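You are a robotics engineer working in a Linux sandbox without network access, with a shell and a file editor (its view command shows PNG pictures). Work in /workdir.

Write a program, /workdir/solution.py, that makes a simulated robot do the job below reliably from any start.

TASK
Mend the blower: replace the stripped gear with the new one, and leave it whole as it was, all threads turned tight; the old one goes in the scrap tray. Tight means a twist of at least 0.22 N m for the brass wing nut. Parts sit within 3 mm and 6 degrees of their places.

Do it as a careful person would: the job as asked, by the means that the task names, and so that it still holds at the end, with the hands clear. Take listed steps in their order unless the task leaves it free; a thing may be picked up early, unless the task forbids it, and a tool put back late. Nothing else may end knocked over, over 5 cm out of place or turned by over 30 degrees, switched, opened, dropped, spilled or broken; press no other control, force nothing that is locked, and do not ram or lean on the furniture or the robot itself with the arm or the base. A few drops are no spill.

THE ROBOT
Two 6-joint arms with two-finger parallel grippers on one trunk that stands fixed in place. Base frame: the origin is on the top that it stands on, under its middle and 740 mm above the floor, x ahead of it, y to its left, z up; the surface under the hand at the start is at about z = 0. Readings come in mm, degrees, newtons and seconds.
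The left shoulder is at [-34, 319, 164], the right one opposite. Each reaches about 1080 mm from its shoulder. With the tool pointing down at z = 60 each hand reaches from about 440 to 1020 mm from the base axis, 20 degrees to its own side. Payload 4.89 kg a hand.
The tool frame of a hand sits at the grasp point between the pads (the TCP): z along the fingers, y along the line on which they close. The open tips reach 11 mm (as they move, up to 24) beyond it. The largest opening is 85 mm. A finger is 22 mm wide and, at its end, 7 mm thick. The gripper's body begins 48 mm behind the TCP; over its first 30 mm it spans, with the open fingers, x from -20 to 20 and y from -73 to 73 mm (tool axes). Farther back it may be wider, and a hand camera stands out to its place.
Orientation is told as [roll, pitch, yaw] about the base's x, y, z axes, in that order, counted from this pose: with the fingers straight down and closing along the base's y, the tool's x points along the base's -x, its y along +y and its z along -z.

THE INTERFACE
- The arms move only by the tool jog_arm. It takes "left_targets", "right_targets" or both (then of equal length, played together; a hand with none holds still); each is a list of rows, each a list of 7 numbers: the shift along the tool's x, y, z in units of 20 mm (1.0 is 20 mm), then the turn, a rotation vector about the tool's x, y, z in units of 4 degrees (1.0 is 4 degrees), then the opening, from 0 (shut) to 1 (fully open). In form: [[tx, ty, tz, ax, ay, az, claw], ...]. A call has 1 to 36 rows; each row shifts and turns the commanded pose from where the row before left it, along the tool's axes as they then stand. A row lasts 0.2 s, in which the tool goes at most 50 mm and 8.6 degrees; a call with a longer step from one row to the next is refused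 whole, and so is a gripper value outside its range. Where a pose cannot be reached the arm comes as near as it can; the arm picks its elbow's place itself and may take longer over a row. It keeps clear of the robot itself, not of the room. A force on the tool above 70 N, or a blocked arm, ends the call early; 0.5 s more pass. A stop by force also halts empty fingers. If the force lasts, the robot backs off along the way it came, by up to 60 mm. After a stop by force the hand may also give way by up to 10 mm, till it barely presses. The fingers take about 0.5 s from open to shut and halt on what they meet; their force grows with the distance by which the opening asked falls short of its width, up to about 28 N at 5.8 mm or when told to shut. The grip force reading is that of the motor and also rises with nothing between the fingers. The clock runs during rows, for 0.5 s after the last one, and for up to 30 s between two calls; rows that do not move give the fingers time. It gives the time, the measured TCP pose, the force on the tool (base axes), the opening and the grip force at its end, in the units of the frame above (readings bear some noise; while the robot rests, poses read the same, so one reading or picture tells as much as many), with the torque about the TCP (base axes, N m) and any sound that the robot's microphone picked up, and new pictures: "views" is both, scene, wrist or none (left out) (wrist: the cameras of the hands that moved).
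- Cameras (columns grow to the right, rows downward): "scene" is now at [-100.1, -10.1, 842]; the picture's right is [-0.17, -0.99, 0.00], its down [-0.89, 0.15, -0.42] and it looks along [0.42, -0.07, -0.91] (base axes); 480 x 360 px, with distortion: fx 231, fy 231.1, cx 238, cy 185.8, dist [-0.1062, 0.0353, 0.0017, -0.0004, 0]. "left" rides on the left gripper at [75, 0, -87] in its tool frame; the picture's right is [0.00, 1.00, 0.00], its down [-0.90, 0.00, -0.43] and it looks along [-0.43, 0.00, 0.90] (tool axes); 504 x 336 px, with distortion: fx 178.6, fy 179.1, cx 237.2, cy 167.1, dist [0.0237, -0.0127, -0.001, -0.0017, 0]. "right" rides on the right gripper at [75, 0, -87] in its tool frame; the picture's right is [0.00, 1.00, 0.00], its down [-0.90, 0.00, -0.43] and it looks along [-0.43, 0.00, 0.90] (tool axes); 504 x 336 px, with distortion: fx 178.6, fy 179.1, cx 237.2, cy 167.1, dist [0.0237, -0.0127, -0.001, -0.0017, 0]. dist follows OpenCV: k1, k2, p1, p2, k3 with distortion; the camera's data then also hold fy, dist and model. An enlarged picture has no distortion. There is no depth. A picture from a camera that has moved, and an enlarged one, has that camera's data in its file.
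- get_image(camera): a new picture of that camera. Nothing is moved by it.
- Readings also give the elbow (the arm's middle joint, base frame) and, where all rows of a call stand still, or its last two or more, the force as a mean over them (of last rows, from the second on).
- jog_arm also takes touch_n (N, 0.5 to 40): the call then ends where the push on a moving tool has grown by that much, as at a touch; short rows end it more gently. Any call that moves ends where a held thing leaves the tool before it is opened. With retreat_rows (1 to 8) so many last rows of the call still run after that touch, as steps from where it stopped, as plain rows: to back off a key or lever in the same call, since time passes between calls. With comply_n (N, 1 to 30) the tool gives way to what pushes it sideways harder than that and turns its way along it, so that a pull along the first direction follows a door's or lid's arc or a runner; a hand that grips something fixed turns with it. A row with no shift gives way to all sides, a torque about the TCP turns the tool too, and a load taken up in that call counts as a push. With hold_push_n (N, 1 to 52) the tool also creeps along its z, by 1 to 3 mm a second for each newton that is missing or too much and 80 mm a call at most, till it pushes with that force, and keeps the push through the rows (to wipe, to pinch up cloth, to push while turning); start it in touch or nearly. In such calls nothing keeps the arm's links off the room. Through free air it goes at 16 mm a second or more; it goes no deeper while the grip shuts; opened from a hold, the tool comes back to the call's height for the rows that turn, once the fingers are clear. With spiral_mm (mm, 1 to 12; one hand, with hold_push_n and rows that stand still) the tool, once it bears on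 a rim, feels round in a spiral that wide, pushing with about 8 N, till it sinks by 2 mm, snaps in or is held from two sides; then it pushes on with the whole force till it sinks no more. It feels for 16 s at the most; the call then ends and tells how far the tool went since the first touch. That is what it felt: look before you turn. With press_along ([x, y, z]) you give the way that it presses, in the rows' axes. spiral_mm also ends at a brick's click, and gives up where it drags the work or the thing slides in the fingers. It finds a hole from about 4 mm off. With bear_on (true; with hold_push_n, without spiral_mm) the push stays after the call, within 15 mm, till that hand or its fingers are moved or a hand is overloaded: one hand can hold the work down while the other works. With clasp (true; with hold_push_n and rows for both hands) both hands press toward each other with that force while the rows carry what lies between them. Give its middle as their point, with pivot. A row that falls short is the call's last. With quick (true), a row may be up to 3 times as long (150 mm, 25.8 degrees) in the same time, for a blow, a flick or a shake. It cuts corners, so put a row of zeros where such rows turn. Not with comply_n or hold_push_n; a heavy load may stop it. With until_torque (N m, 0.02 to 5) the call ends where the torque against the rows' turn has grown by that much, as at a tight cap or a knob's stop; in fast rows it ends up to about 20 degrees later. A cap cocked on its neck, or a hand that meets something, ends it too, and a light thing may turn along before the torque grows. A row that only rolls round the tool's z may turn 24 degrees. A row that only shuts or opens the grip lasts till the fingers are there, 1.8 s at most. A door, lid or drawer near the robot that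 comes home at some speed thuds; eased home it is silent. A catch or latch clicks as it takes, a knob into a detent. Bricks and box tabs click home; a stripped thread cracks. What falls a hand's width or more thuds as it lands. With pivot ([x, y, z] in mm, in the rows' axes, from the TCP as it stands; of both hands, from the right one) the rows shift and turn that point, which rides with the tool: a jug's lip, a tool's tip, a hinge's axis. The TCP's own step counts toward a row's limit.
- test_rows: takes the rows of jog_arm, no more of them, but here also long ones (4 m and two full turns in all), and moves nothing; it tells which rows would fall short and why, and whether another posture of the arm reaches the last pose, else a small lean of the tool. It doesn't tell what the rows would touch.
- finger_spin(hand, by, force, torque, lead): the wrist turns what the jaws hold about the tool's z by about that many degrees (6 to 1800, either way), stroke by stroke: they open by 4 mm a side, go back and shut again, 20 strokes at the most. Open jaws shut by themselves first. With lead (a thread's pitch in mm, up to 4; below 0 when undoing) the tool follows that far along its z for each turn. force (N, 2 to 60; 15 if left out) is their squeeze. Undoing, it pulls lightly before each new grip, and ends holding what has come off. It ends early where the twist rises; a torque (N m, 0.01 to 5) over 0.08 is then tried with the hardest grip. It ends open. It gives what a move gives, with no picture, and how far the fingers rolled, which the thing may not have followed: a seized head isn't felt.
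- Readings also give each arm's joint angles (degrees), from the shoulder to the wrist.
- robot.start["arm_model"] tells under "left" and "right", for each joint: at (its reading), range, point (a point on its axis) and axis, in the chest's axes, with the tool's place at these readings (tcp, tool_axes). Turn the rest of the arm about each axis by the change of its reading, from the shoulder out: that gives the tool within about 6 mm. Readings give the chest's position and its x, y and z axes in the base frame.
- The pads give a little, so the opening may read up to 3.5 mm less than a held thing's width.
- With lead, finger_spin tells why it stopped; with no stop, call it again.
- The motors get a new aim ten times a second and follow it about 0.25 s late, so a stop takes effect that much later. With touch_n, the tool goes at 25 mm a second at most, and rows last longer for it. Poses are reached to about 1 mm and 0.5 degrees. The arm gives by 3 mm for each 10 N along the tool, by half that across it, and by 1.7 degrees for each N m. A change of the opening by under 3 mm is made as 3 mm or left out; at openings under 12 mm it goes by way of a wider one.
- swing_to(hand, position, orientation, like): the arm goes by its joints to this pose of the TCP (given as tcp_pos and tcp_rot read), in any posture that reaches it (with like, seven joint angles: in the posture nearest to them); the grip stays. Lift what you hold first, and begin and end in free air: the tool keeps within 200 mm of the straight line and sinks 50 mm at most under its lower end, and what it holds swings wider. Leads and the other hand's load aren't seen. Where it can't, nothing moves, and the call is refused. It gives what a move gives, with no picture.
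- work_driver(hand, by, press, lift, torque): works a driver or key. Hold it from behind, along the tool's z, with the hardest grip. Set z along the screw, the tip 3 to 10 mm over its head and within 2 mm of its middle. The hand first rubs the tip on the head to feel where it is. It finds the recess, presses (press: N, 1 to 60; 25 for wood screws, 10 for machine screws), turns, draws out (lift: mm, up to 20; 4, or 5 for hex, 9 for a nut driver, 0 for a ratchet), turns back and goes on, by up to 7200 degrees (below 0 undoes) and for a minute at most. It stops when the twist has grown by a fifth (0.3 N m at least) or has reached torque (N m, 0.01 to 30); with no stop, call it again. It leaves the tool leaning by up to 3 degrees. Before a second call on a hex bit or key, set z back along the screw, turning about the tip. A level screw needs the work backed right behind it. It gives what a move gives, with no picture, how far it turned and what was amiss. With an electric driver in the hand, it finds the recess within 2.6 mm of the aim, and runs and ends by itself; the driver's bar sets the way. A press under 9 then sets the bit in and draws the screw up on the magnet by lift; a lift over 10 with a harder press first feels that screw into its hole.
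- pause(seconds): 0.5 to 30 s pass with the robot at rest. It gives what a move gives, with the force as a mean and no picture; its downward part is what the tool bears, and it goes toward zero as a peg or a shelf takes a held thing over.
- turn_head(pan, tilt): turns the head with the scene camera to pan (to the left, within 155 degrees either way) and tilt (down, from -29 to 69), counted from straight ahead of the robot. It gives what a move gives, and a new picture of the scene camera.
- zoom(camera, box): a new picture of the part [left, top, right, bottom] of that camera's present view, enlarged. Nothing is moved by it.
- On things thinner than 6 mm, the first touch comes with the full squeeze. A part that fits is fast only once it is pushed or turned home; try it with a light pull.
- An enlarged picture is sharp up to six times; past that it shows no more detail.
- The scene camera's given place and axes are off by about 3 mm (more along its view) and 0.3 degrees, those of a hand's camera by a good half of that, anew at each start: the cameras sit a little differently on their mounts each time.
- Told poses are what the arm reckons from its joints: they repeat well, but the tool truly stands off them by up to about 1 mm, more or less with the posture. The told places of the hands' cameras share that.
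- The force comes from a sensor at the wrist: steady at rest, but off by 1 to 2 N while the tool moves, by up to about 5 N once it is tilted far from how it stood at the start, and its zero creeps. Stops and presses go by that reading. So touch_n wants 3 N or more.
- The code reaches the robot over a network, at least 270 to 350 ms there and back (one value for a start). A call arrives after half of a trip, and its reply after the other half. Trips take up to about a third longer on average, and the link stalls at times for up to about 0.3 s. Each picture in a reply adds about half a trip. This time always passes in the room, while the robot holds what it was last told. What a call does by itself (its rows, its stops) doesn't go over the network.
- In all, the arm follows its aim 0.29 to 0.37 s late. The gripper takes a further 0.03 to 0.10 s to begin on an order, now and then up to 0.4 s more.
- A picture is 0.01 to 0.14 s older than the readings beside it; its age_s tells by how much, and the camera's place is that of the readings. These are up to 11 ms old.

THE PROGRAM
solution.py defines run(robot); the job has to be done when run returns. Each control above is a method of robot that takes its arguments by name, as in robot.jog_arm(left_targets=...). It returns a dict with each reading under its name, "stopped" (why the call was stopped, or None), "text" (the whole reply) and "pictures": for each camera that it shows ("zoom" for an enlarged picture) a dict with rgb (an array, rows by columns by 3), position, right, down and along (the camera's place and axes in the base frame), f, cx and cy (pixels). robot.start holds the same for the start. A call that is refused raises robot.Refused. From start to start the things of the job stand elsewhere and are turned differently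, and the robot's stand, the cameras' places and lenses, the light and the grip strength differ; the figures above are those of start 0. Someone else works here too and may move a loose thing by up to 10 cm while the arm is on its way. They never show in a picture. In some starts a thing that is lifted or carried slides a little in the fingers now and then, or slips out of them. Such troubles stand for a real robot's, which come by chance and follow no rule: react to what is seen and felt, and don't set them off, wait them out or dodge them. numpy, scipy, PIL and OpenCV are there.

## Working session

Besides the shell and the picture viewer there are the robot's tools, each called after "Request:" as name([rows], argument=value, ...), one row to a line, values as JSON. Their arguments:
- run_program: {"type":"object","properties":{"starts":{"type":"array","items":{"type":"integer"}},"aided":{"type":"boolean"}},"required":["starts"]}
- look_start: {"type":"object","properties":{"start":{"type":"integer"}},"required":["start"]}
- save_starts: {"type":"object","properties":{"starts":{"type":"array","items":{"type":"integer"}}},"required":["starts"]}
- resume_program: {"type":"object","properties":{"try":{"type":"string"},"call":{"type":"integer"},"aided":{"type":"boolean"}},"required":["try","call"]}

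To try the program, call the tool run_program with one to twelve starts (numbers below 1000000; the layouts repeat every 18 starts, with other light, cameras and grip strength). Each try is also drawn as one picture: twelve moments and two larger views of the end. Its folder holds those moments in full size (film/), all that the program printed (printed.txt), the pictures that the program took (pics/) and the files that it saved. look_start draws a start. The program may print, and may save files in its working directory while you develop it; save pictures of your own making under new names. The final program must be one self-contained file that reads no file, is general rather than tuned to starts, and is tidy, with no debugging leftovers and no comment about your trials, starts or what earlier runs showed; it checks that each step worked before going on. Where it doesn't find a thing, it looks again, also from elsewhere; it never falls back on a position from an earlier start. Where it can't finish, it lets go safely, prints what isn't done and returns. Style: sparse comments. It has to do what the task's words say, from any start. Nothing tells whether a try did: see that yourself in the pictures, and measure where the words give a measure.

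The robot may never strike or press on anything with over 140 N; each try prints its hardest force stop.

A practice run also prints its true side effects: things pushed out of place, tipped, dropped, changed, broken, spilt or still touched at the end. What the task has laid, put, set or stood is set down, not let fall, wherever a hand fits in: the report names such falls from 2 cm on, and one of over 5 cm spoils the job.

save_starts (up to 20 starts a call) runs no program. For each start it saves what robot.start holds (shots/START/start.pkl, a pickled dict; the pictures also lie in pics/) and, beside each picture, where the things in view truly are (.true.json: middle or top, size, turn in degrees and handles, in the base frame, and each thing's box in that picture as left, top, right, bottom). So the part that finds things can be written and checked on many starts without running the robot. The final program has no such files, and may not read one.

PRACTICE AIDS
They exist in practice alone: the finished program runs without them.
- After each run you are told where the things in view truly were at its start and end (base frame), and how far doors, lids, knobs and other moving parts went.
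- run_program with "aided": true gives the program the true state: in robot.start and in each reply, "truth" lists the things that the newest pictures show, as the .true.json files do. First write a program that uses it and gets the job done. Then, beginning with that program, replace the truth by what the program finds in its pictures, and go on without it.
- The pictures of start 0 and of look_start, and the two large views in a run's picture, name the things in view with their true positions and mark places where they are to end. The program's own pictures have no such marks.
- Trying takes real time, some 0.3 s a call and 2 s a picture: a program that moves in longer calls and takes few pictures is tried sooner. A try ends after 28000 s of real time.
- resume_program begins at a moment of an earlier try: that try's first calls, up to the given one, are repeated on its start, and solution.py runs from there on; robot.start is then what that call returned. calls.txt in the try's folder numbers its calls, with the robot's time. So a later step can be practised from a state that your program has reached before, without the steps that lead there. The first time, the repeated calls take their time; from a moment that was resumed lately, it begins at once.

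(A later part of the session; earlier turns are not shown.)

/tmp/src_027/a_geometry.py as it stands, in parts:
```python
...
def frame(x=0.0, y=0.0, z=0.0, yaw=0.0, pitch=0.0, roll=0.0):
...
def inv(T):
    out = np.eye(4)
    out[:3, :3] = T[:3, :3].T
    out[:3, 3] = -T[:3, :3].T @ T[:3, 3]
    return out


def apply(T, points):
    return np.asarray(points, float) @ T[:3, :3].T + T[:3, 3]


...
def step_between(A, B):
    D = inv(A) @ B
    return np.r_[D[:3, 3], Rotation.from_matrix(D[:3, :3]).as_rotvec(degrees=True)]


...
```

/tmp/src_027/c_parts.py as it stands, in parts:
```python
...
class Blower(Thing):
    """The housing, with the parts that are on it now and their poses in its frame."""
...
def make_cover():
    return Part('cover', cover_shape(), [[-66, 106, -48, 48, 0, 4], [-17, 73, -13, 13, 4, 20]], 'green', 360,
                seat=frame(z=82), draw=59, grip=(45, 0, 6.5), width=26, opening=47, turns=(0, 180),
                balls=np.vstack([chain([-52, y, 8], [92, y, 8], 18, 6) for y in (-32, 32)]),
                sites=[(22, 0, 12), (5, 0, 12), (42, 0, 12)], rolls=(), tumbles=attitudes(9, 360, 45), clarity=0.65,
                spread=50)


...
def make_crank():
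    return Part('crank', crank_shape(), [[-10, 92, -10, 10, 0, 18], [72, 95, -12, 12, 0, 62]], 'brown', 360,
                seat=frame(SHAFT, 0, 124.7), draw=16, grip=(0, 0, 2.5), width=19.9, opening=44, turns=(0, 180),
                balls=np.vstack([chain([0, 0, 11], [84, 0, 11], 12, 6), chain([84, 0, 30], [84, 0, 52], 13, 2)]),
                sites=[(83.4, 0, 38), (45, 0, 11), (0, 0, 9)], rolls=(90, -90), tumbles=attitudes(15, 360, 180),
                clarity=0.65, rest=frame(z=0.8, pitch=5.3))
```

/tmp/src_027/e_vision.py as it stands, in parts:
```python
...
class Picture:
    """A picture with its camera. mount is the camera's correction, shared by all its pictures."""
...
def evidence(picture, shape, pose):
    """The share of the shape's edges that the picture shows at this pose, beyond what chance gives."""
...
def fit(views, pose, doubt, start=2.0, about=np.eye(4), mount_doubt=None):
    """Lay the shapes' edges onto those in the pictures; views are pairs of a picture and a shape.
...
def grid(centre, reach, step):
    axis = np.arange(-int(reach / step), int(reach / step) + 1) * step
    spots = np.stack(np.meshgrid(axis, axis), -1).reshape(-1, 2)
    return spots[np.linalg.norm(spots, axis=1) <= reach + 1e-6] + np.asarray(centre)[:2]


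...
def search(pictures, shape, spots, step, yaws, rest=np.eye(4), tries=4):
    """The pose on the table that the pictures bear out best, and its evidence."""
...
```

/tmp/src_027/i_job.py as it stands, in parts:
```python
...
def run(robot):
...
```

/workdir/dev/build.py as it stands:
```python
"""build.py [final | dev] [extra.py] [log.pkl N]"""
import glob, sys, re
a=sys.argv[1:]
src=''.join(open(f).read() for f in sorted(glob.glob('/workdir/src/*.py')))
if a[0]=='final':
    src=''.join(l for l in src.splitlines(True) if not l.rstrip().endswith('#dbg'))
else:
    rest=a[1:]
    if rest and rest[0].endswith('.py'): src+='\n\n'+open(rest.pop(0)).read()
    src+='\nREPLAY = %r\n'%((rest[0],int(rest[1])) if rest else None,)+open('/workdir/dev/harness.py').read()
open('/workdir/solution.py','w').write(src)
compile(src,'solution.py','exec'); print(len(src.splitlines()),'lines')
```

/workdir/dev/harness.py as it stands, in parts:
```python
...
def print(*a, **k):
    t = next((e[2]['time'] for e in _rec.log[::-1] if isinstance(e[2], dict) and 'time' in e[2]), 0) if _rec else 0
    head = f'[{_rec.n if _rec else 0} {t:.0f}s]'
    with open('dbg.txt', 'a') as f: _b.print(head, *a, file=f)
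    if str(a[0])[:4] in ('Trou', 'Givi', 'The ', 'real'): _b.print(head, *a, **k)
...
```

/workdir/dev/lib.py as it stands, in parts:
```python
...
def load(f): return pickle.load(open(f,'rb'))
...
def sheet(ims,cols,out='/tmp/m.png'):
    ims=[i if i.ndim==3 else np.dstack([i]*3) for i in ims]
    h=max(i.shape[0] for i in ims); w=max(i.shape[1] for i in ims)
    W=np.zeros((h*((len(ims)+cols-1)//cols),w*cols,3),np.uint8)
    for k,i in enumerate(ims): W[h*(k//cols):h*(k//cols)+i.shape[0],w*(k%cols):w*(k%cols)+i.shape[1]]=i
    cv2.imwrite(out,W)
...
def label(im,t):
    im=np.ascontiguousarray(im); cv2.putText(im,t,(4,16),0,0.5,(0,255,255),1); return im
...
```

```bash
cd /workdir; cat > dev/t_end.py <<'E'
import sys; sys.path.insert(0,'/workdir/dev')
from lib import *
from multiprocessing import Pool
def pic(f):
    d=json.load(open(f[:-4]+'.json')); d['rgb']=cv2.imread(f)[...,::-1].copy(); return Picture(d)
def one(run):
    fs=sorted(glob.glob(f'{run}/pics/*_zoom.png'))[-2:]
    a,b=map(pic,fs)
    cover,crank=make_cover(),make_crank()
    bl=Blower({cover:cover.seat})
    eye=a.told[:3,3]; ray=a.told[:3,:3]@[(a.size[0]/2-a.centre[0])/a.focal[0],(a.size[1]/2-a.centre[1])/a.focal[0],1]
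    c=eye+ray*(90-eye[2])/ray[2]
    pose,s=search([a],bl.shape,grid(c[:2],70,4),4,np.arange(0,360,4),tries=6)
    pose=fit([(a,bl.shape)],pose,[3,3,.3,.15,.15,4])
    best=max(((lambda p:(evidence(b,crank.shape,p),p))(fit([(b,crank.shape)],pose@crank.seat@frame(yaw=y,pitch=3),[.5,.5,3,1.5,1.5,4])) for y in (-3,0,3)),key=lambda o:o[0])
    loc=inv(pose)@best[1]
    mid=apply(loc,crank.middle)-apply(crank.seat@frame(pitch=3),crank.middle)
    return f'{run[-12:]} {s:.2f} {best[0]:.2f} {step_between(crank.seat,loc)} middle {mid}'
if __name__=='__main__':
    with Pool(4) as p:
        for l in p.map(one,sorted(glob.glob('/workdir/runs/'+sys.argv[1]+'*'))): print(l)
E
nproc; time python dev/t_end.py 027
```

```text
2
027_start246 0.50 0.67 [-0.01  0.4   0.03 -0.42  2.44 -0.43] middle [-0.29  0.29  0.46]
027_start247 0.44 0.78 [ 0.2   0.21  2.41 -0.11  2.66  1.16] middle [0.02 1.15 2.66]
027_start248 0.44 0.63 [ 0.12  0.02 -1.11 -0.07  2.48  0.93] middle [-0.15  0.76 -0.71]
027_start249 0.40 0.71 [ 0.36  0.23 -1.28 -0.15  2.79  0.91] middle [ 0.25  0.99 -1.12]
027_start250 0.52 0.73 [-0.    0.15 -1.12  0.21  2.44 -0.65] middle [-0.29 -0.45 -0.69]
027_start251 0.53 0.00 [-0.    0.    0.    0.08  3.   -3.  ] middle [-0.06 -2.31  0.  ]
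027_start252 0.53 0.74 [ 0.36 -0.29  0.56 -0.1   2.56  0.25] middle [ 0.13 -0.05  0.9 ]
027_start253 0.39 0.65 [ 0.34  0.45 -0.94 -0.38  3.11  0.2 ] middle [ 0.39  0.81 -1.03]
027_start254 0.36 0.52 [ 0.95  0.26  2.53 -0.52  1.93  1.16] middle [0.4  1.4  3.34]
027_start255 0.49 0.68 [ 0.17  0.17  1.48 -0.02  2.67 -0.38] middle [ 0.   -0.1   1.73]
027_start256 0.38 0.00 [ 0.    0.    0.    0.08  3.   -3.  ] middle [-0.06 -2.31  0.  ]
027_start257 0.48 0.67 [-0.08 -0.09 -1.39 -0.03  2.75  0.1 ] middle [-0.21  0.   -1.2 ]
real	0m7.688s
user	0m14.607s
sys	0m0.271s
```

```bash
cd /workdir; python - <<'E'
L=[l.split() for l in open('runs/027_start247/calls.txt')]
prev=0
out=[]
for l in L:
    if len(l)<4: print(l); continue
    t=float(l[1]); out.append(f"{l[0]}:{l[3][:4]}({t-prev:.0f})"); prev=t
print(' '.join(out))
E
ls runs/027_start247/pics/*.png | xargs -n1 basename | tr '\n' ' '
```

```text
1:swin(2) 2:swin(2) 3:turn(2) 4:zoom(0) 5:test(2) 6:jog_(3) 7:turn(1) 8:turn(3) 9:zoom(1) 10:turn(2) 11:zoom(1) 12:test(1) 13:jog_(6) 14:zoom(0) 15:test(1) 16:jog_(4) 17:zoom(0) 18:test(1) 19:jog_(4) 20:zoom(0) 21:test(1) 22:jog_(4) 23:zoom(0) 24:zoom(1) 25:jog_(2) 26:jog_(4) 27:jog_(3) 28:jog_(1) 29:jog_(1) 30:jog_(2) 31:jog_(2) 32:jog_(2) 33:zoom(0) 34:test(1) 35:jog_(3) 36:zoom(0) 37:jog_(2) 38:jog_(1) 39:jog_(6) 40:jog_(1) 41:jog_(2) 42:zoom(0) 43:test(1) 44:jog_(3) 45:zoom(0) 46:zoom(1) 47:jog_(3) 48:jog_(4) 49:jog_(3) 50:jog_(2) 51:jog_(7) 52:jog_(5) 53:jog_(3) 54:jog_(5) 55:jog_(3) 56:jog_(5) 57:jog_(3) 58:jog_(6) 59:jog_(3) 60:jog_(5) 61:jog_(3) 62:jog_(5) 63:jog_(3) 64:jog_(5) 65:jog_(3) 66:jog_(5) 67:jog_(3) 68:jog_(5) 69:jog_(4) 70:jog_(5) 71:jog_(3) 72:jog_(4) 73:jog_(3) 74:jog_(2) 75:jog_(2) 76:jog_(1) 77:jog_(5) 78:jog_(3) 79:jog_(1) 80:jog_(2) 81:jog_(1) 82:jog_(2) 83:jog_(2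) 84:zoom(0) 85:test(1) 86:jog_(4) 87:zoom(0) 88:jog_(2) 89:jog_(1) 90:jog_(6) 91:jog_(1) 92:jog_(2) 93:zoom(0) 94:test(1) 95:jog_(3) 96:zoom(0) 97:jog_(2) 98:jog_(1) 99:jog_(4) 100:jog_(3) 101:jog_(2) 102:jog_(4) 103:jog_(2) 104:zoom(0) 105:test(1) 106:jog_(5) 107:zoom(0) 108:jog_(2) 109:jog_(6) 110:jog_(1) 111:jog_(2) 112:zoom(0) 113:test(2) 114:jog_(4) 115:zoom(0) 116:jog_(2) 117:jog_(4) 118:jog_(3) 119:jog_(1) 120:jog_(4) 121:jog_(2) 122:zoom(0) 123:test(1) 124:jog_(4) 125:zoom(0) 126:zoom(1) 127:jog_(2) 128:jog_(6) 129:jog_(1) 130:jog_(2) 131:zoom(0) 132:test(1) 133:jog_(5) 134:test(0) 135:jog_(7) 136:zoom(0) 137:test(1) 138:jog_(4) 139:zoom(0) 140:test(1) 141:jog_(4) 142:zoom(0) 143:test(2) 144:jog_(6) 145:zoom(0) 146:jog_(2) 147:jog_(1) 148:jog_(4) 149:zoom(0) 150:jog_(2) 151:jog_(3) 152:jog_(1) 153:jog_(2) 154:zoom(0) 155:test(1) 156:jog_(4) 157:jog_(1) 158:test(0) 159:jog_(4) 160:get_(0) 161:zoom(1) 162:test(6) 163:jog_(4) 164:zoom(0) 165:test(2) 166:jog_(8) 167:zoom(0) 168:test(16) 169:jog_(3) 170:zoom(0) 171:jog_(2) 172:jog_(2) 173:jog_(4) 174:zoom(0) 175:jog_(2) 176:jog_(3) 177:jog_(2) 178:jog_(2) 179:zoom(0) 180:test(1) 181:jog_(5) 182:zoom(0) 183:zoom(1) 184:jog_(2) 185:jog_(2) 186:jog_(8) 187:jog_(2) 188:jog_(2) 189:zoom(0) 190:zoom(1) 191:test(1) 192:jog_(5) 193:zoom(0) 194:jog_(2) 195:jog_(5) 196:zoom(0) 197:jog_(2) 198:jog_(2) 199:jog_(2) 200:zoom(0) 201:test(1) 202:jog_(3) 203:zoom(0) 204:test(1) 205:jog_(3) 206:zoom(0) 207:jog_(2) 208:jog_(2) 209:jog_(4) 210:jog_(2) 211:jog_(2) 212:jog_(7) 213:jog_(2) 214:jog_(5) 215:jog_(1) 216:jog_(6) 217:jog_(2) 218:jog_(5) 219:jog_(2) 220:jog_(5) 221:test(0) 222:jog_(4) 223:jog_(7) 224:jog_(1) 225:jog_(2) 226:test(0) 227:jog_(2) 228:get_(0) 229:zoom(1) 230:test(1) 231:jog_(3) 232:zoom(0) 233:test(1) 234:jog_(5) 235:zoom(0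) 236:test(16) 237:jog_(3) 238:zoom(0) 239:jog_(2) 240:jog_(5) 241:zoom(0) 242:jog_(2) 243:jog_(1) 244:jog_(2) 245:zoom(0) 246:test(1) 247:jog_(4) 248:zoom(0) 249:test(1) 250:jog_(3) 251:zoom(0) 252:jog_(2) 253:jog_(2) 254:jog_(4) 255:jog_(2) 256:jog_(2) 257:jog_(9) 258:jog_(1) 259:jog_(5) 260:jog_(1) 261:jog_(5) 262:jog_(2) 263:jog_(5) 264:jog_(2) 265:jog_(5) 266:test(0) 267:jog_(5) 268:jog_(7) 269:jog_(1) 270:jog_(2) 271:test(0) 272:jog_(2) 273:get_(0) 274:zoom(1) 275:test(1) 276:jog_(3) 277:zoom(0) 278:test(1) 279:jog_(5) 280:zoom(0) 281:test(15) 282:jog_(3) 283:zoom(0) 284:jog_(5) 285:zoom(0) 286:jog_(2) 287:jog_(2) 288:jog_(1) 289:jog_(2) 290:zoom(0) 291:test(1) 292:jog_(4) 293:zoom(0) 294:test(1) 295:jog_(3) 296:zoom(0) 297:jog_(2) 298:jog_(4) 299:jog_(2) 300:jog_(4) 301:jog_(6) 302:jog_(2) 303:jog_(1) 304:jog_(2) 305:zoom(0) 306:zoom(1) 307:test(1) 308:jog_(3) 309:zoom(0) 310:jog_(2) 311:jog_(4) 312:zoom(0) 313:jog_(3) 314:jog_(1) 315:jog_(2) 316:jog_(2) 317:jog_(1) 318:jog_(5) 319:test(0) 320:jog_(3) 321:get_(0) 322:zoom(1) 323:test(3) 324:jog_(3) 325:zoom(0) 326:test(1) 327:jog_(6) 328:zoom(0) 329:test(12) 330:jog_(2) 331:zoom(0) 332:jog_(2) 333:jog_(1) 334:jog_(4) 335:zoom(0) 336:jog_(2) 337:jog_(5) 338:test(0) 339:jog_(3) 340:get_(0) 341:zoom(1) 342:test(1) 343:jog_(3) 344:zoom(0) 345:jog_(2) 346:jog_(4) 347:zoom(0) 348:jog_(3) 349:jog_(2) 350:jog_(2) 351:zoom(0) 352:test(1) 353:jog_(3) 354:zoom(0) 355:zoom(0) 356:jog_(5) 357:jog_(1) 358:jog_(2) 359:jog_(2) 360:jog_(2) 361:zoom(0) 362:zoom(1) 363:test(0) 364:jog_(2) 365:zoom(0) 366:zoom(1) 367:jog_(3) 368:jog_(4) 369:jog_(3) 370:jog_(2) 371:jog_(1) 372:jog_(3) 373:jog_(5) 374:jog_(3) 375:jog_(5) 376:jog_(4) 377:jog_(5) 378:jog_(4) 379:jog_(4) 380:jog_(3) 381:jog_(5) 382:jog_(3) 383:jog_(5) 384:jog_(3) 385:jog_(5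) 386:jog_(3) 387:jog_(5) 388:jog_(3) 389:jog_(5) 390:jog_(3) 391:jog_(5) 392:jog_(3) 393:jog_(5) 394:jog_(6) 395:jog_(5) 396:jog_(4) 397:jog_(3) 398:jog_(2) 399:jog_(2) 400:jog_(2) 401:jog_(2) 402:jog_(2) 403:jog_(2) 404:jog_(2) 405:jog_(2) 406:jog_(2) 407:jog_(2) 408:jog_(2) 409:jog_(2) 410:jog_(2) 411:jog_(2) 412:jog_(2) 413:jog_(2) 414:jog_(2) 415:jog_(2) 416:zoom(0) 417:zoom(1) 418:test(2) 419:jog_(3) 420:zoom(0) 421:jog_(2) 422:jog_(1) 423:jog_(4) 424:zoom(0) 425:jog_(3) 426:jog_(1) 427:jog_(1) 428:jog_(2) 429:zoom(0) 430:test(1) 431:jog_(3) 432:zoom(0) 433:zoom(0) 434:jog_(2) 435:jog_(4) 436:jog_(2) 437:jog_(2) 438:jog_(1) 439:jog_(5) 440:jog_(2) 441:jog_(1) 442:jog_(2) 443:zoom(0) 444:zoom(1) 445:jog_(1) 446:test(0) 447:jog_(6) 448:zoom(0) 449:zoom(1) 450:jog_(2) 451:jog_(4) 452:jog_(3) 453:jog_(2) 454:jog_(2) 455:jog_(2) 456:zoom(0) 457:test(1) 458:jog_(3) 459:zoom(0) 460:jog_(2) 461:jog_(5) 462:jog_(1) 463:jog_(2) 464:zoom(0) 465:test(1) 466:jog_(1) 467:zoom(0) 468:jog_(2) 469:jog_(4) 470:zoom(0) 471:jog_(2) 472:jog_(2) 473:jog_(2) 474:jog_(2) 475:zoom(0) 476:test(1) 477:jog_(3) 478:zoom(0) 479:zoom(0) 480:jog_(2) 481:jog_(4) 482:jog_(1) 483:jog_(4) 484:jog_(1) 485:jog_(2) 486:zoom(0) 487:zoom(1) 488:test(1) 489:jog_(4)
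000_left.png 000_right.png 000_scene.png 003_scene.png 004_zoom.png 008_scene.png 009_scene.png 010_zoom.png 011_scene.png 012_zoom.png 016_zoom.png 020_zoom.png 024_zoom.png 028_zoom.png 029_zoom.png 041_zoom.png 044_zoom.png 052_zoom.png 056_zoom.png 057_zoom.png 109_zoom.png 113_zoom.png 120_zoom.png 123_zoom.png 132_zoom.png 136_zoom.png 141_zoom.png 145_zoom.png 153_zoom.png 156_zoom.png 157_zoom.png 163_zoom.png 168_zoom.png 172_zoom.png 175_zoom.png 178_zoom.png 183_zoom.png 188_zoom.png 195_left.png 196_zoom.png 199_zoom.png 203_zoom.png 206_zoom.png 211_zoom.png 216_zoom.png 219_zoom.png 220_zoom.png 227_zoom.png 228_zoom.png 231_zoom.png 235_zoom.png 239_zoom.png 242_zoom.png 245_zoom.png 270_left.png 271_zoom.png 274_zoom.png 277_zoom.png 281_zoom.png 284_zoom.png 288_zoom.png 291_zoom.png 294_zoom.png 318_left.png 319_zoom.png 322_zoom.png 326_zoom.png 329_zoom.png 331_zoom.png 336_zoom.png 340_zoom.png 343_zoom.png 352_zoom.png 353_zoom.png 356_zoom.png 360_zoom.png 369_left.png 370_zoom.png 373_zoom.png 376_zoom.png 380_zoom.png 384_zoom.png 389_left.png 390_zoom.png 393_zoom.png 396_zoom.png 400_zoom.png 403_zoom.png 404_zoom.png 411_zoom.png 412_zoom.png 415_zoom.png 416_zoom.png 469_zoom.png 470_zoom.png 473_zoom.png 477_zoom.png 482_zoom.png 486_zoom.png 487_zoom.png 497_zoom.png 498_zoom.png 502_zoom.png 503_zoom.png 510_zoom.png 513_zoom.png 519_zoom.png 522_zoom.png 525_zoom.png 530_zoom.png 533_zoom.png 534_zoom.png 541_zoom.png 542_zoom.png 
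```

View /workdir/runs/027_start247/film.png

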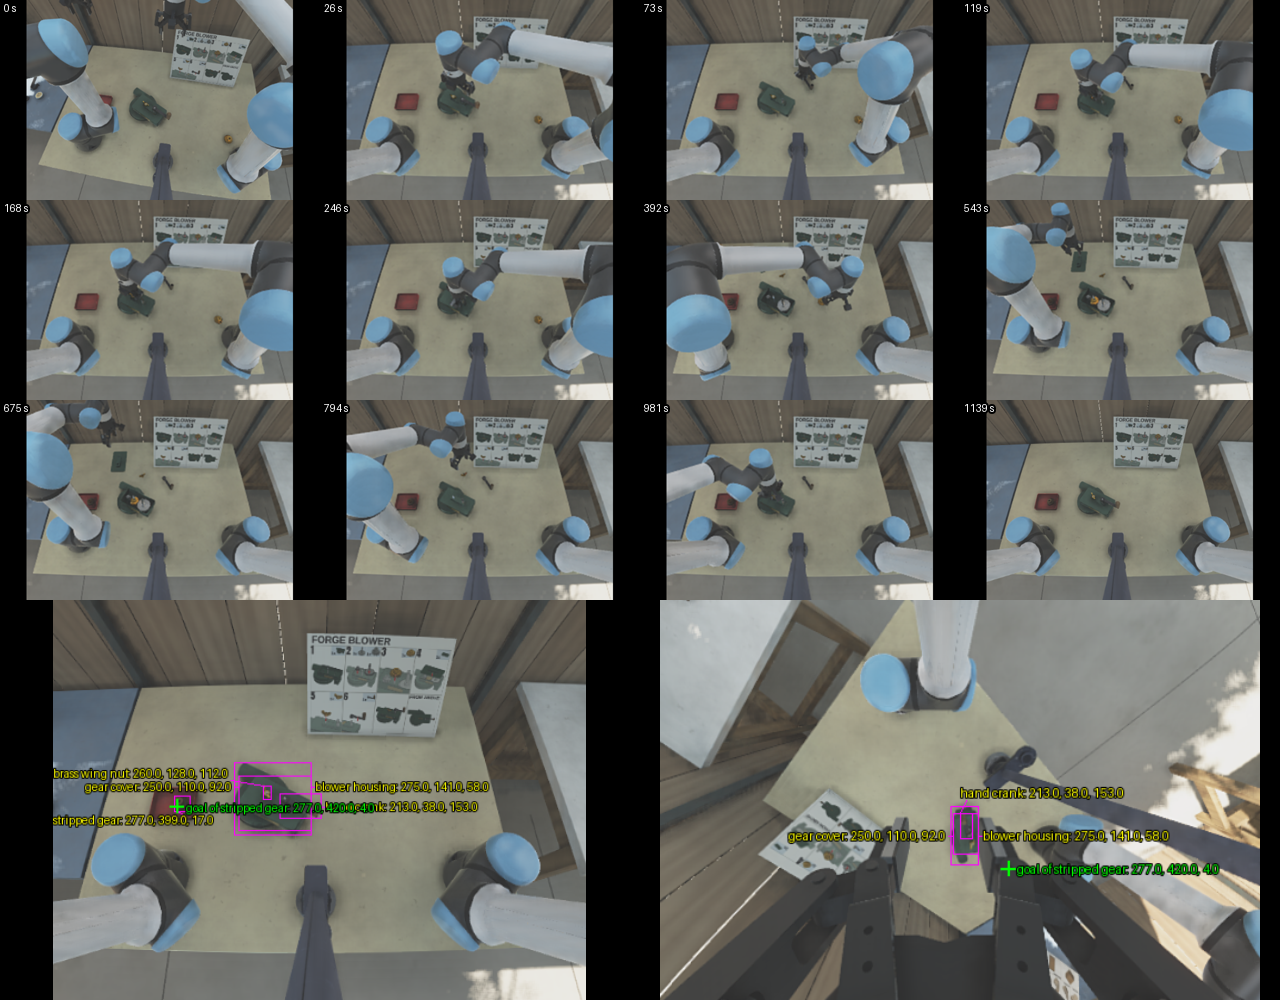

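```bash
cd /workdir; python dev/build.py dev
```

```text
2124 lines
```

Request:
run_program(starts=[247,254])

```text
start 247: the program ran to its end; ended at 863 s after 348 calls; force stops 0; side effects: none; picture: runs/028_start247/film.png
truly, at the start (base frame, mm): blower housing middle [275.0, 140.0, 58.0], turned -118.0 degrees; new gear middle [168.0, -340.0, 13.0], turned -97.0 degrees; crank wheel middle [233.0, 77.0, 97.0], turned -118.0 degrees; gear cover middle [251.0, 110.0, 92.0], turned -118.0 degrees; hand crank middle [213.0, 39.0, 153.0], turned -118.0 degrees; brass wing nut middle [260.0, 127.0, 113.0], turned -118.0 degrees; scrap tray top [277.0, 420.0, 4.0], turned -90.0 degrees; leaflet middle [621.0, -185.0, 133.0], turned -91.0 degrees
truly, at the end (base frame, mm): blower housing middle [274.0, 141.0, 58.0], turned -119.0 degrees; crank wheel middle [232.0, 77.0, 97.0], turned -118.0 degrees; gear cover middle [249.0, 110.0, 92.0], turned -118.0 degrees; hand crank middle [211.0, 39.0, 153.0], turned -118.0 degrees; brass wing nut middle [260.0, 128.0, 112.0], turned -148.0 degrees; stripped gear middle [277.0, 398.0, 17.0], turned -110.0 degrees; scrap tray top [277.0, 420.0, 4.0], turned -90.0 degrees
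[285 677s] Trouble: the crank has slipped out.
[346 857s] The blower is mended.
[348 863s] real 1376 cpu 89

start 254: the program ran to its end; ended at 717 s after 295 calls; force stops 0; side effects: none; picture: runs/028_start254/film.png
truly, at the start (base frame, mm): blower housing middle [378.0, 157.0, 58.0], turned -143.0 degrees; new gear middle [259.0, -270.0, 13.0], turned -100.0 degrees; crank wheel middle [313.0, 117.0, 97.0], turned -143.0 degrees; gear cover middle [343.0, 140.0, 92.0], turned -143.0 degrees; hand crank middle [278.0, 92.0, 153.0], turned -143.0 degrees; brass wing nut middle [359.0, 152.0, 113.0], turned -143.0 degrees; scrap tray top [327.0, 420.0, 4.0], turned -90.0 degrees; scrap tray middle [327.0, 420.0, 12.0], turned -90.0 degrees
truly, at the end (base frame, mm): blower housing middle [378.0, 157.0, 58.0], turned -143.0 degrees; new gear middle [359.0, 152.0, 67.0], turned -77.0 degrees; crank wheel middle [313.0, 117.0, 97.0], turned -145.0 degrees; gear cover middle [343.0, 140.0, 92.0], turned -143.0 degrees; hand crank middle [278.0, 92.0, 153.0], turned -145.0 degrees; brass wing nut middle [359.0, 152.0, 112.0], turned -179.0 degrees; stripped gear middle [328.0, 397.0, 17.0], turned -109.0 degrees; scrap tray top [327.0, 420.0, 4.0], turned -90.0 degrees
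[107 265s] Trouble: the cover has slipped out.
[293 711s] The blower is mended.
[295 717s] real 1135 cpu 54
```

```bash
cd /workdir; cp /tmp/final_027.py solution.py; for d in runs/020_* runs/023_* runs/028_*; do echo -n "${d#runs/}: "; grep -E "lowered|Trouble" $d/dbg.txt | sed -E 's/^\[[0-9]+ [0-9]+s\] +//' | awk '/^lowered/{n=($2=="new"||$2=="wing")?$4:$3; printf "%s:%s ", $2, n} /^Trouble/{printf "<%s %s %s %s> ", $3,$4,$5,$6}'; echo; done
```

```text
020_start216: new:17.41 new:12.81 new:0.91 cover:0.68 wing:-0.29 crank:0.64 
020_start217: <new gear is not> new:8.32 new:0.92 cover:0.68 wing:-0.65 crank:0.05 
020_start219: <cover does not come> new:0.07 cover:15.62 cover:13.22 cover:-0.38 wing:-1.41 crank:-0.29 
020_start220: new:0.09 cover:0.17 wing:-1.27 crank:0.61 
020_start222: new:0.87 cover:0.88 wing:-0.64 crank:1.38 
020_start223: new:0.22 cover:0.42 wing:-0.75 crank:-0.15 
020_start226: new:-0.29 cover:-0.08 wing:-1.07 crank:0.12 
020_start227: <new gear has slipped> new:-0.46 cover:8.99 cover:-1.51 wing:-1.79 crank:-0.87 
020_start228: <cover has slipped out.> new:1.1 cover:1.0 wing:-0.13 crank:0.35 
020_start230: <new gear has slipped> new:0.29 cover:0.26 wing:-1.14 crank:-0.44 
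020_start232: new:0.72 cover:0.7 wing:4.53 wing:-0.57 crank:-0.16 
020_start233: new:11.65 new:1.25 cover:0.71 wing:-0.11 crank:-0.13 
023_start234: new:0.64 cover:1.08 wing:-0.67 crank:0.08 
023_start235: new:8.08 new:7.98 new:7.58 new:6.28 new:6.08 new:5.18 <new gear does not> <new gear has slipped> new:1.58 cover:43.02 cover:42.72 cover:14.52 cover:0.62 <wing nut is not> wing:1.03 crank:0.16 
023_start236: new:1.3 cover:1.31 wing:0.26 crank:2.19 
023_start237: new:-0.03 cover:41.91 cover:41.91 cover:-0.09 wing:-1.36 crank:-0.03 
023_start238: <new gear has slid> new:12.28 new:-0.12 cover:15.82 cover:-0.28 wing:-0.75 crank:16.8 crank:16.8 crank:0.2 
023_start239: new:0.19 cover:41.8 cover:41.8 cover:-0.0 wing:-0.89 crank:13.91 crank:-0.69 
023_start240: new:21.32 new:1.22 cover:41.62 cover:36.42 cover:-0.68 wing:-0.51 crank:13.62 crank:-0.78 
023_start241: new:6.22 new:0.52 cover:-0.11 wing:-1.03 crank:-0.9 
023_start242: new:8.36 new:-0.44 cover:41.41 cover:41.41 cover:-0.59 wing:3.19 wing:-1.21 crank:14.28 crank:5.48 crank:0.48 
023_start243: <new gear is not> new:1.11 cover:16.19 cover:0.09 wing:-1.23 crank:0.63 
023_start244: new:10.42 new:0.22 cover:0.89 wing:-1.43 crank:0.63 
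023_start245: new:1.42 cover:42.95 cover:42.95 cover:1.15 wing:0.62 crank:0.59 
028_start247: new:1.2 cover:16.29 cover:7.49 cover:-0.91 wing:1.34 <crank has slipped out.> crank:0.74 
028_start254: <cover has slipped out.> new:1.83 cover:0.61 wing:5.18 wing:-0.02 crank:2.1 
```

```bash
cd /workdir; cat > /tmp/m247.py <<'E'
import sys; sys.path.insert(0,'/workdir/dev')
from lib import *
fs=['227','228','239','242','245','288','291','294','336','340','343','352']
ims=[]
for f in fs:
    im=cv2.imread(f'/workdir/runs/027_start247/pics/{f}_zoom.png')
    im=(255*(im/ max(np.percentile(im,99.5),1)).clip(0,1)**0.65).astype(np.uint8)
    ims.append(label(im,f))
sheet(ims,3)
E
python /tmp/m247.py
```

```text
(no output)
```

View /tmp/m.png

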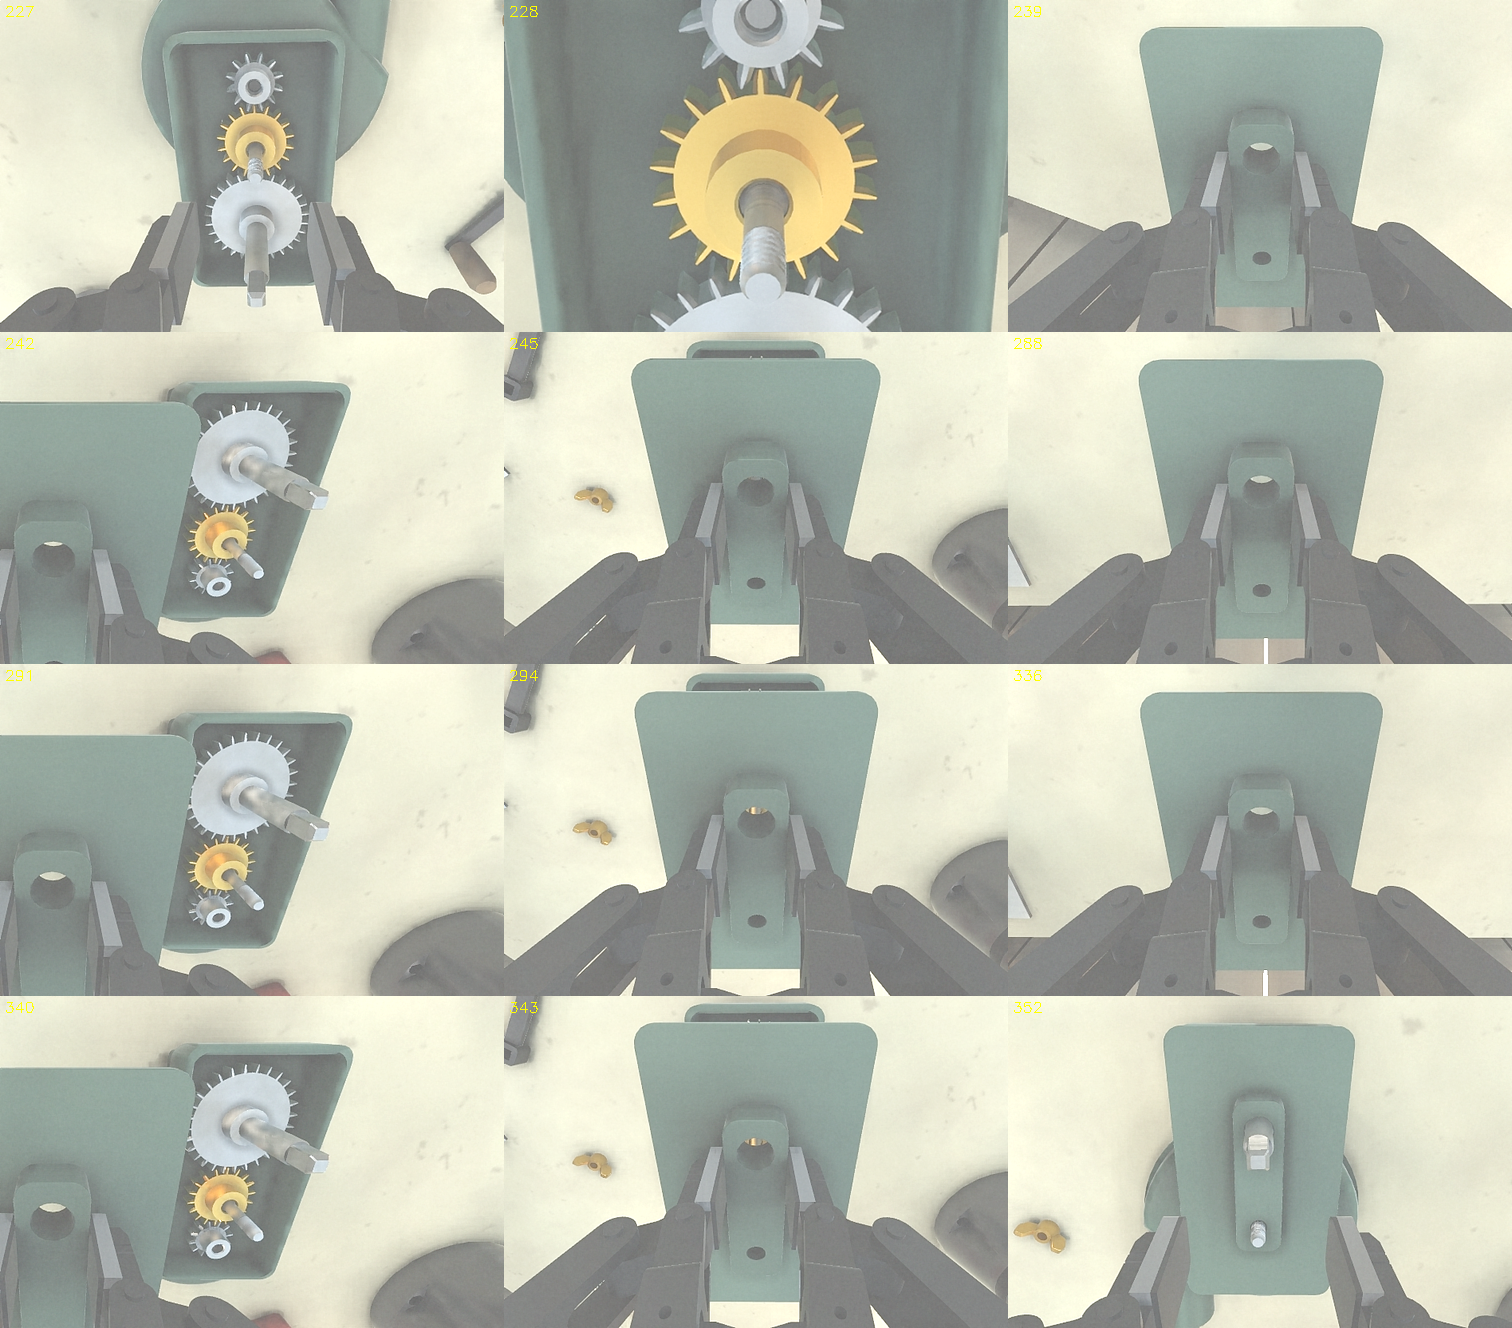

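```bash
cd /workdir; diff runs/020_start216/solution.py runs/023_start235/solution.py | cut -c1-170 | head -400
```

```text
181c181,182
<             levels = (planes[:, 3] - spots @ planes[:, :2].T) / np.where(under, planes[:, 2], np.maximum(planes[:, 2], 1e-6))
---
>             upward = np.where(under, planes[:, 2], np.maximum(planes[:, 2], 1e-6))
>             levels = (planes[:, 3] - spots @ planes[:, :2].T) / upward
188c189,190
<         return max([-points[:, 2].min(), *((planes[:, 3] - points @ planes[:, :3].T).min(1).max() for planes in self.solids)])
---
>         depths = [(planes[:, 3] - points @ planes[:, :3].T).min(1).max() for planes in self.solids]
>         return max([-points[:, 2].min(), *depths])
192c194,195
<         return np.vstack([np.linspace(e[:3], e[3:6], int(norm(e[3:6] - e[:3]) / apart) + 1, endpoint=False) for e in self.edges])
---
>         return np.vstack([np.linspace(a, b, int(norm(b - a) / apart) + 1, endpoint=False)
>                           for a, b in zip(self.edges[:, :3], self.edges[:, 3:6])])
291,294c294,297
<     tip = fingertip(gap)
<     finger = Shape().box(-11, 11, gap / 2, gap / 2 + 7, tip - 38, tip)
<     finger.solid(outline(-8, 8, gap / 2 + 5, gap / 2 + 14, tip - 15), outline(-14, 14, gap / 2 + 2, gap / 2 + 24, tip - 44))
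<     finger.solid(outline(-14, 14, gap / 2 + 2, gap / 2 + 30, tip - 42), outline(-20, 20, 5, 73, -70))
---
>     y, tip = gap / 2, fingertip(gap)
>     finger = Shape().box(-11, 11, y, y + 7, tip - 38, tip)
>     finger.solid(outline(-8, 8, y + 5, y + 14, tip - 15), outline(-14, 14, y + 2, y + 24, tip - 44))
>     finger.solid(outline(-14, 14, y + 2, y + 30, tip - 42), outline(-20, 20, 5, 73, -70))
334c337,338
<         self.lies = [rest, *(raised(T, -apply(T, self.shape.corners)[:, 2].min()) for T in (frame(roll=r) for r in rolls))]
---
>         rolled = [frame(roll=roll) for roll in rolls]
>         self.lies = [rest, *(raised(T, -apply(T, self.shape.corners)[:, 2].min()) for T in rolled)]
527c531,532
<             x, y = x * radial + 2 * p1 * x * y + p2 * (r2 + 2 * x * x), y * radial + p1 * (r2 + 2 * y * y) + 2 * p2 * x * y
---
>             x, y = (x * radial + 2 * p1 * x * y + p2 * (r2 + 2 * x * x),
>                     y * radial + 2 * p2 * x * y + p1 * (r2 + 2 * y * y))
1176c1181
<         best = LIKELY
---
>         best, shifts = LIKELY, np.c_[spots, np.zeros(len(spots))][:, None]
1180,1182c1185,1188
<             faces = (apply(frame(yaw=yaw), face) + np.c_[spots, np.zeros(len(spots))][:, None] for yaw in range(-90, 91, 10))
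<             share = np.max([cv2.remap(busy, np.float32(view.pixels(f)), None, cv2.INTER_LINEAR).mean(1) for f in faces], 0)
<             pose, score = search([view], self.leaflet.shape, spots[share >= 0.87 * share.max()], 12, range(-90, 91, 5), tries=8)
---
>             faces = (np.float32(view.pixels(apply(frame(yaw=yaw), face) + shifts)) for yaw in range(-90, 91, 10))
>             share = np.max([cv2.remap(busy, pixels, None, cv2.INTER_LINEAR).mean(1) for pixels in faces], 0)
>             busiest = spots[share >= 0.87 * share.max()]
>             pose, score = search([view], self.leaflet.shape, busiest, 12, range(-90, 91, 5), tries=8)
1196c1202,1203
<         for arm in [self.arm] if self.held else sorted(self.arms, key=lambda arm: (not arm.calibrated, arm is not self.arm)):
---
>         arms = sorted(self.arms, key=lambda arm: (not arm.calibrated, arm is not self.arm))
>         for arm in [self.arm] if self.held else arms:
1315c1322,1323
<         return max(((pose, score * np.exp(-misfit ** 2)) for (pose, score), misfit in zip(found, misfits)), key=lambda one: one[1])
---
>         found = [(pose, score * np.exp(-misfit ** 2)) for (pose, score), misfit in zip(found, misfits)]
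>         return max(found, key=lambda one: one[1])
1377c1385,1386
<             self.blower.parts[part] = frame(*part.seat[:2, 3], local[2, 3] if part is self.nut else part.seat[2, 3], yaw_of(local))
---
>             height = (local if part is self.nut else part.seat)[2, 3]
>             self.blower.parts[part] = frame(*part.seat[:2, 3], height, yaw_of(local))
1559c1568,1569
<         strains = [self.space.strain(arm, T, self.nut.opening, NO_LOAD, self.nut, self.round_about(self.blower)) for T in poses]
---
>         touched = self.round_about(self.blower)
>         strains = [self.space.strain(arm, T, self.nut.opening, NO_LOAD, self.nut, touched) for T in poses]
1759c1769,1770
<         turned = [(awkward, frame(yaw=yaw) @ slant) for awkward, slant in zip(AWKWARD, SLANTED) for yaw in range(0, 360, 10)]
---
>         turned = [(awkward, frame(yaw=yaw) @ slant)
>                   for awkward, slant in zip(AWKWARD, SLANTED) for yaw in range(0, 360, 10)]
1773c1784,1785
<                     cost += max(self.space.strain(arm, T, width + spare, NO_LOAD, part, self.things) for T in (tool, over)) / 3
---
>                     cost += max(self.space.strain(arm, T, width + spare, NO_LOAD, part, self.things)
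>                                 for T in (tool, over)) / 3
1892,1893c1904,1908
<         """Lay the fingers across the wings, where they can't slide off, and turn till the twist stays over the mark."""
<         arm, twists = self.arm, [0.0]
---
>         """Lay the fingers across the wings, where they can't slide off, and turn in small steps.
> 
>         The nut is tight once it has stood still under a twist well over the mark, or twice under one just over it.
>         """
>         arm, twists = self.arm, [0.0, 0.0]
1895,1896c1910,1911
<         while min(twists[-2:]) < TIGHT:
<             if len(twists) > 30:
---
>         while max(twists) < 1.3 * TIGHT and sorted(twists)[-2] < TIGHT:
>             if len(twists) > 70:
1898c1913
<             arm.jog(self.roll_rows(3.5 if twists[-1] < TIGHT / 2 else 2) + [arm.row()] * 3)
---
>             arm.jog(self.roll_rows(1.5 if twists[-1] < TIGHT / 4 else 1.0) + [arm.row()] * 3)
```

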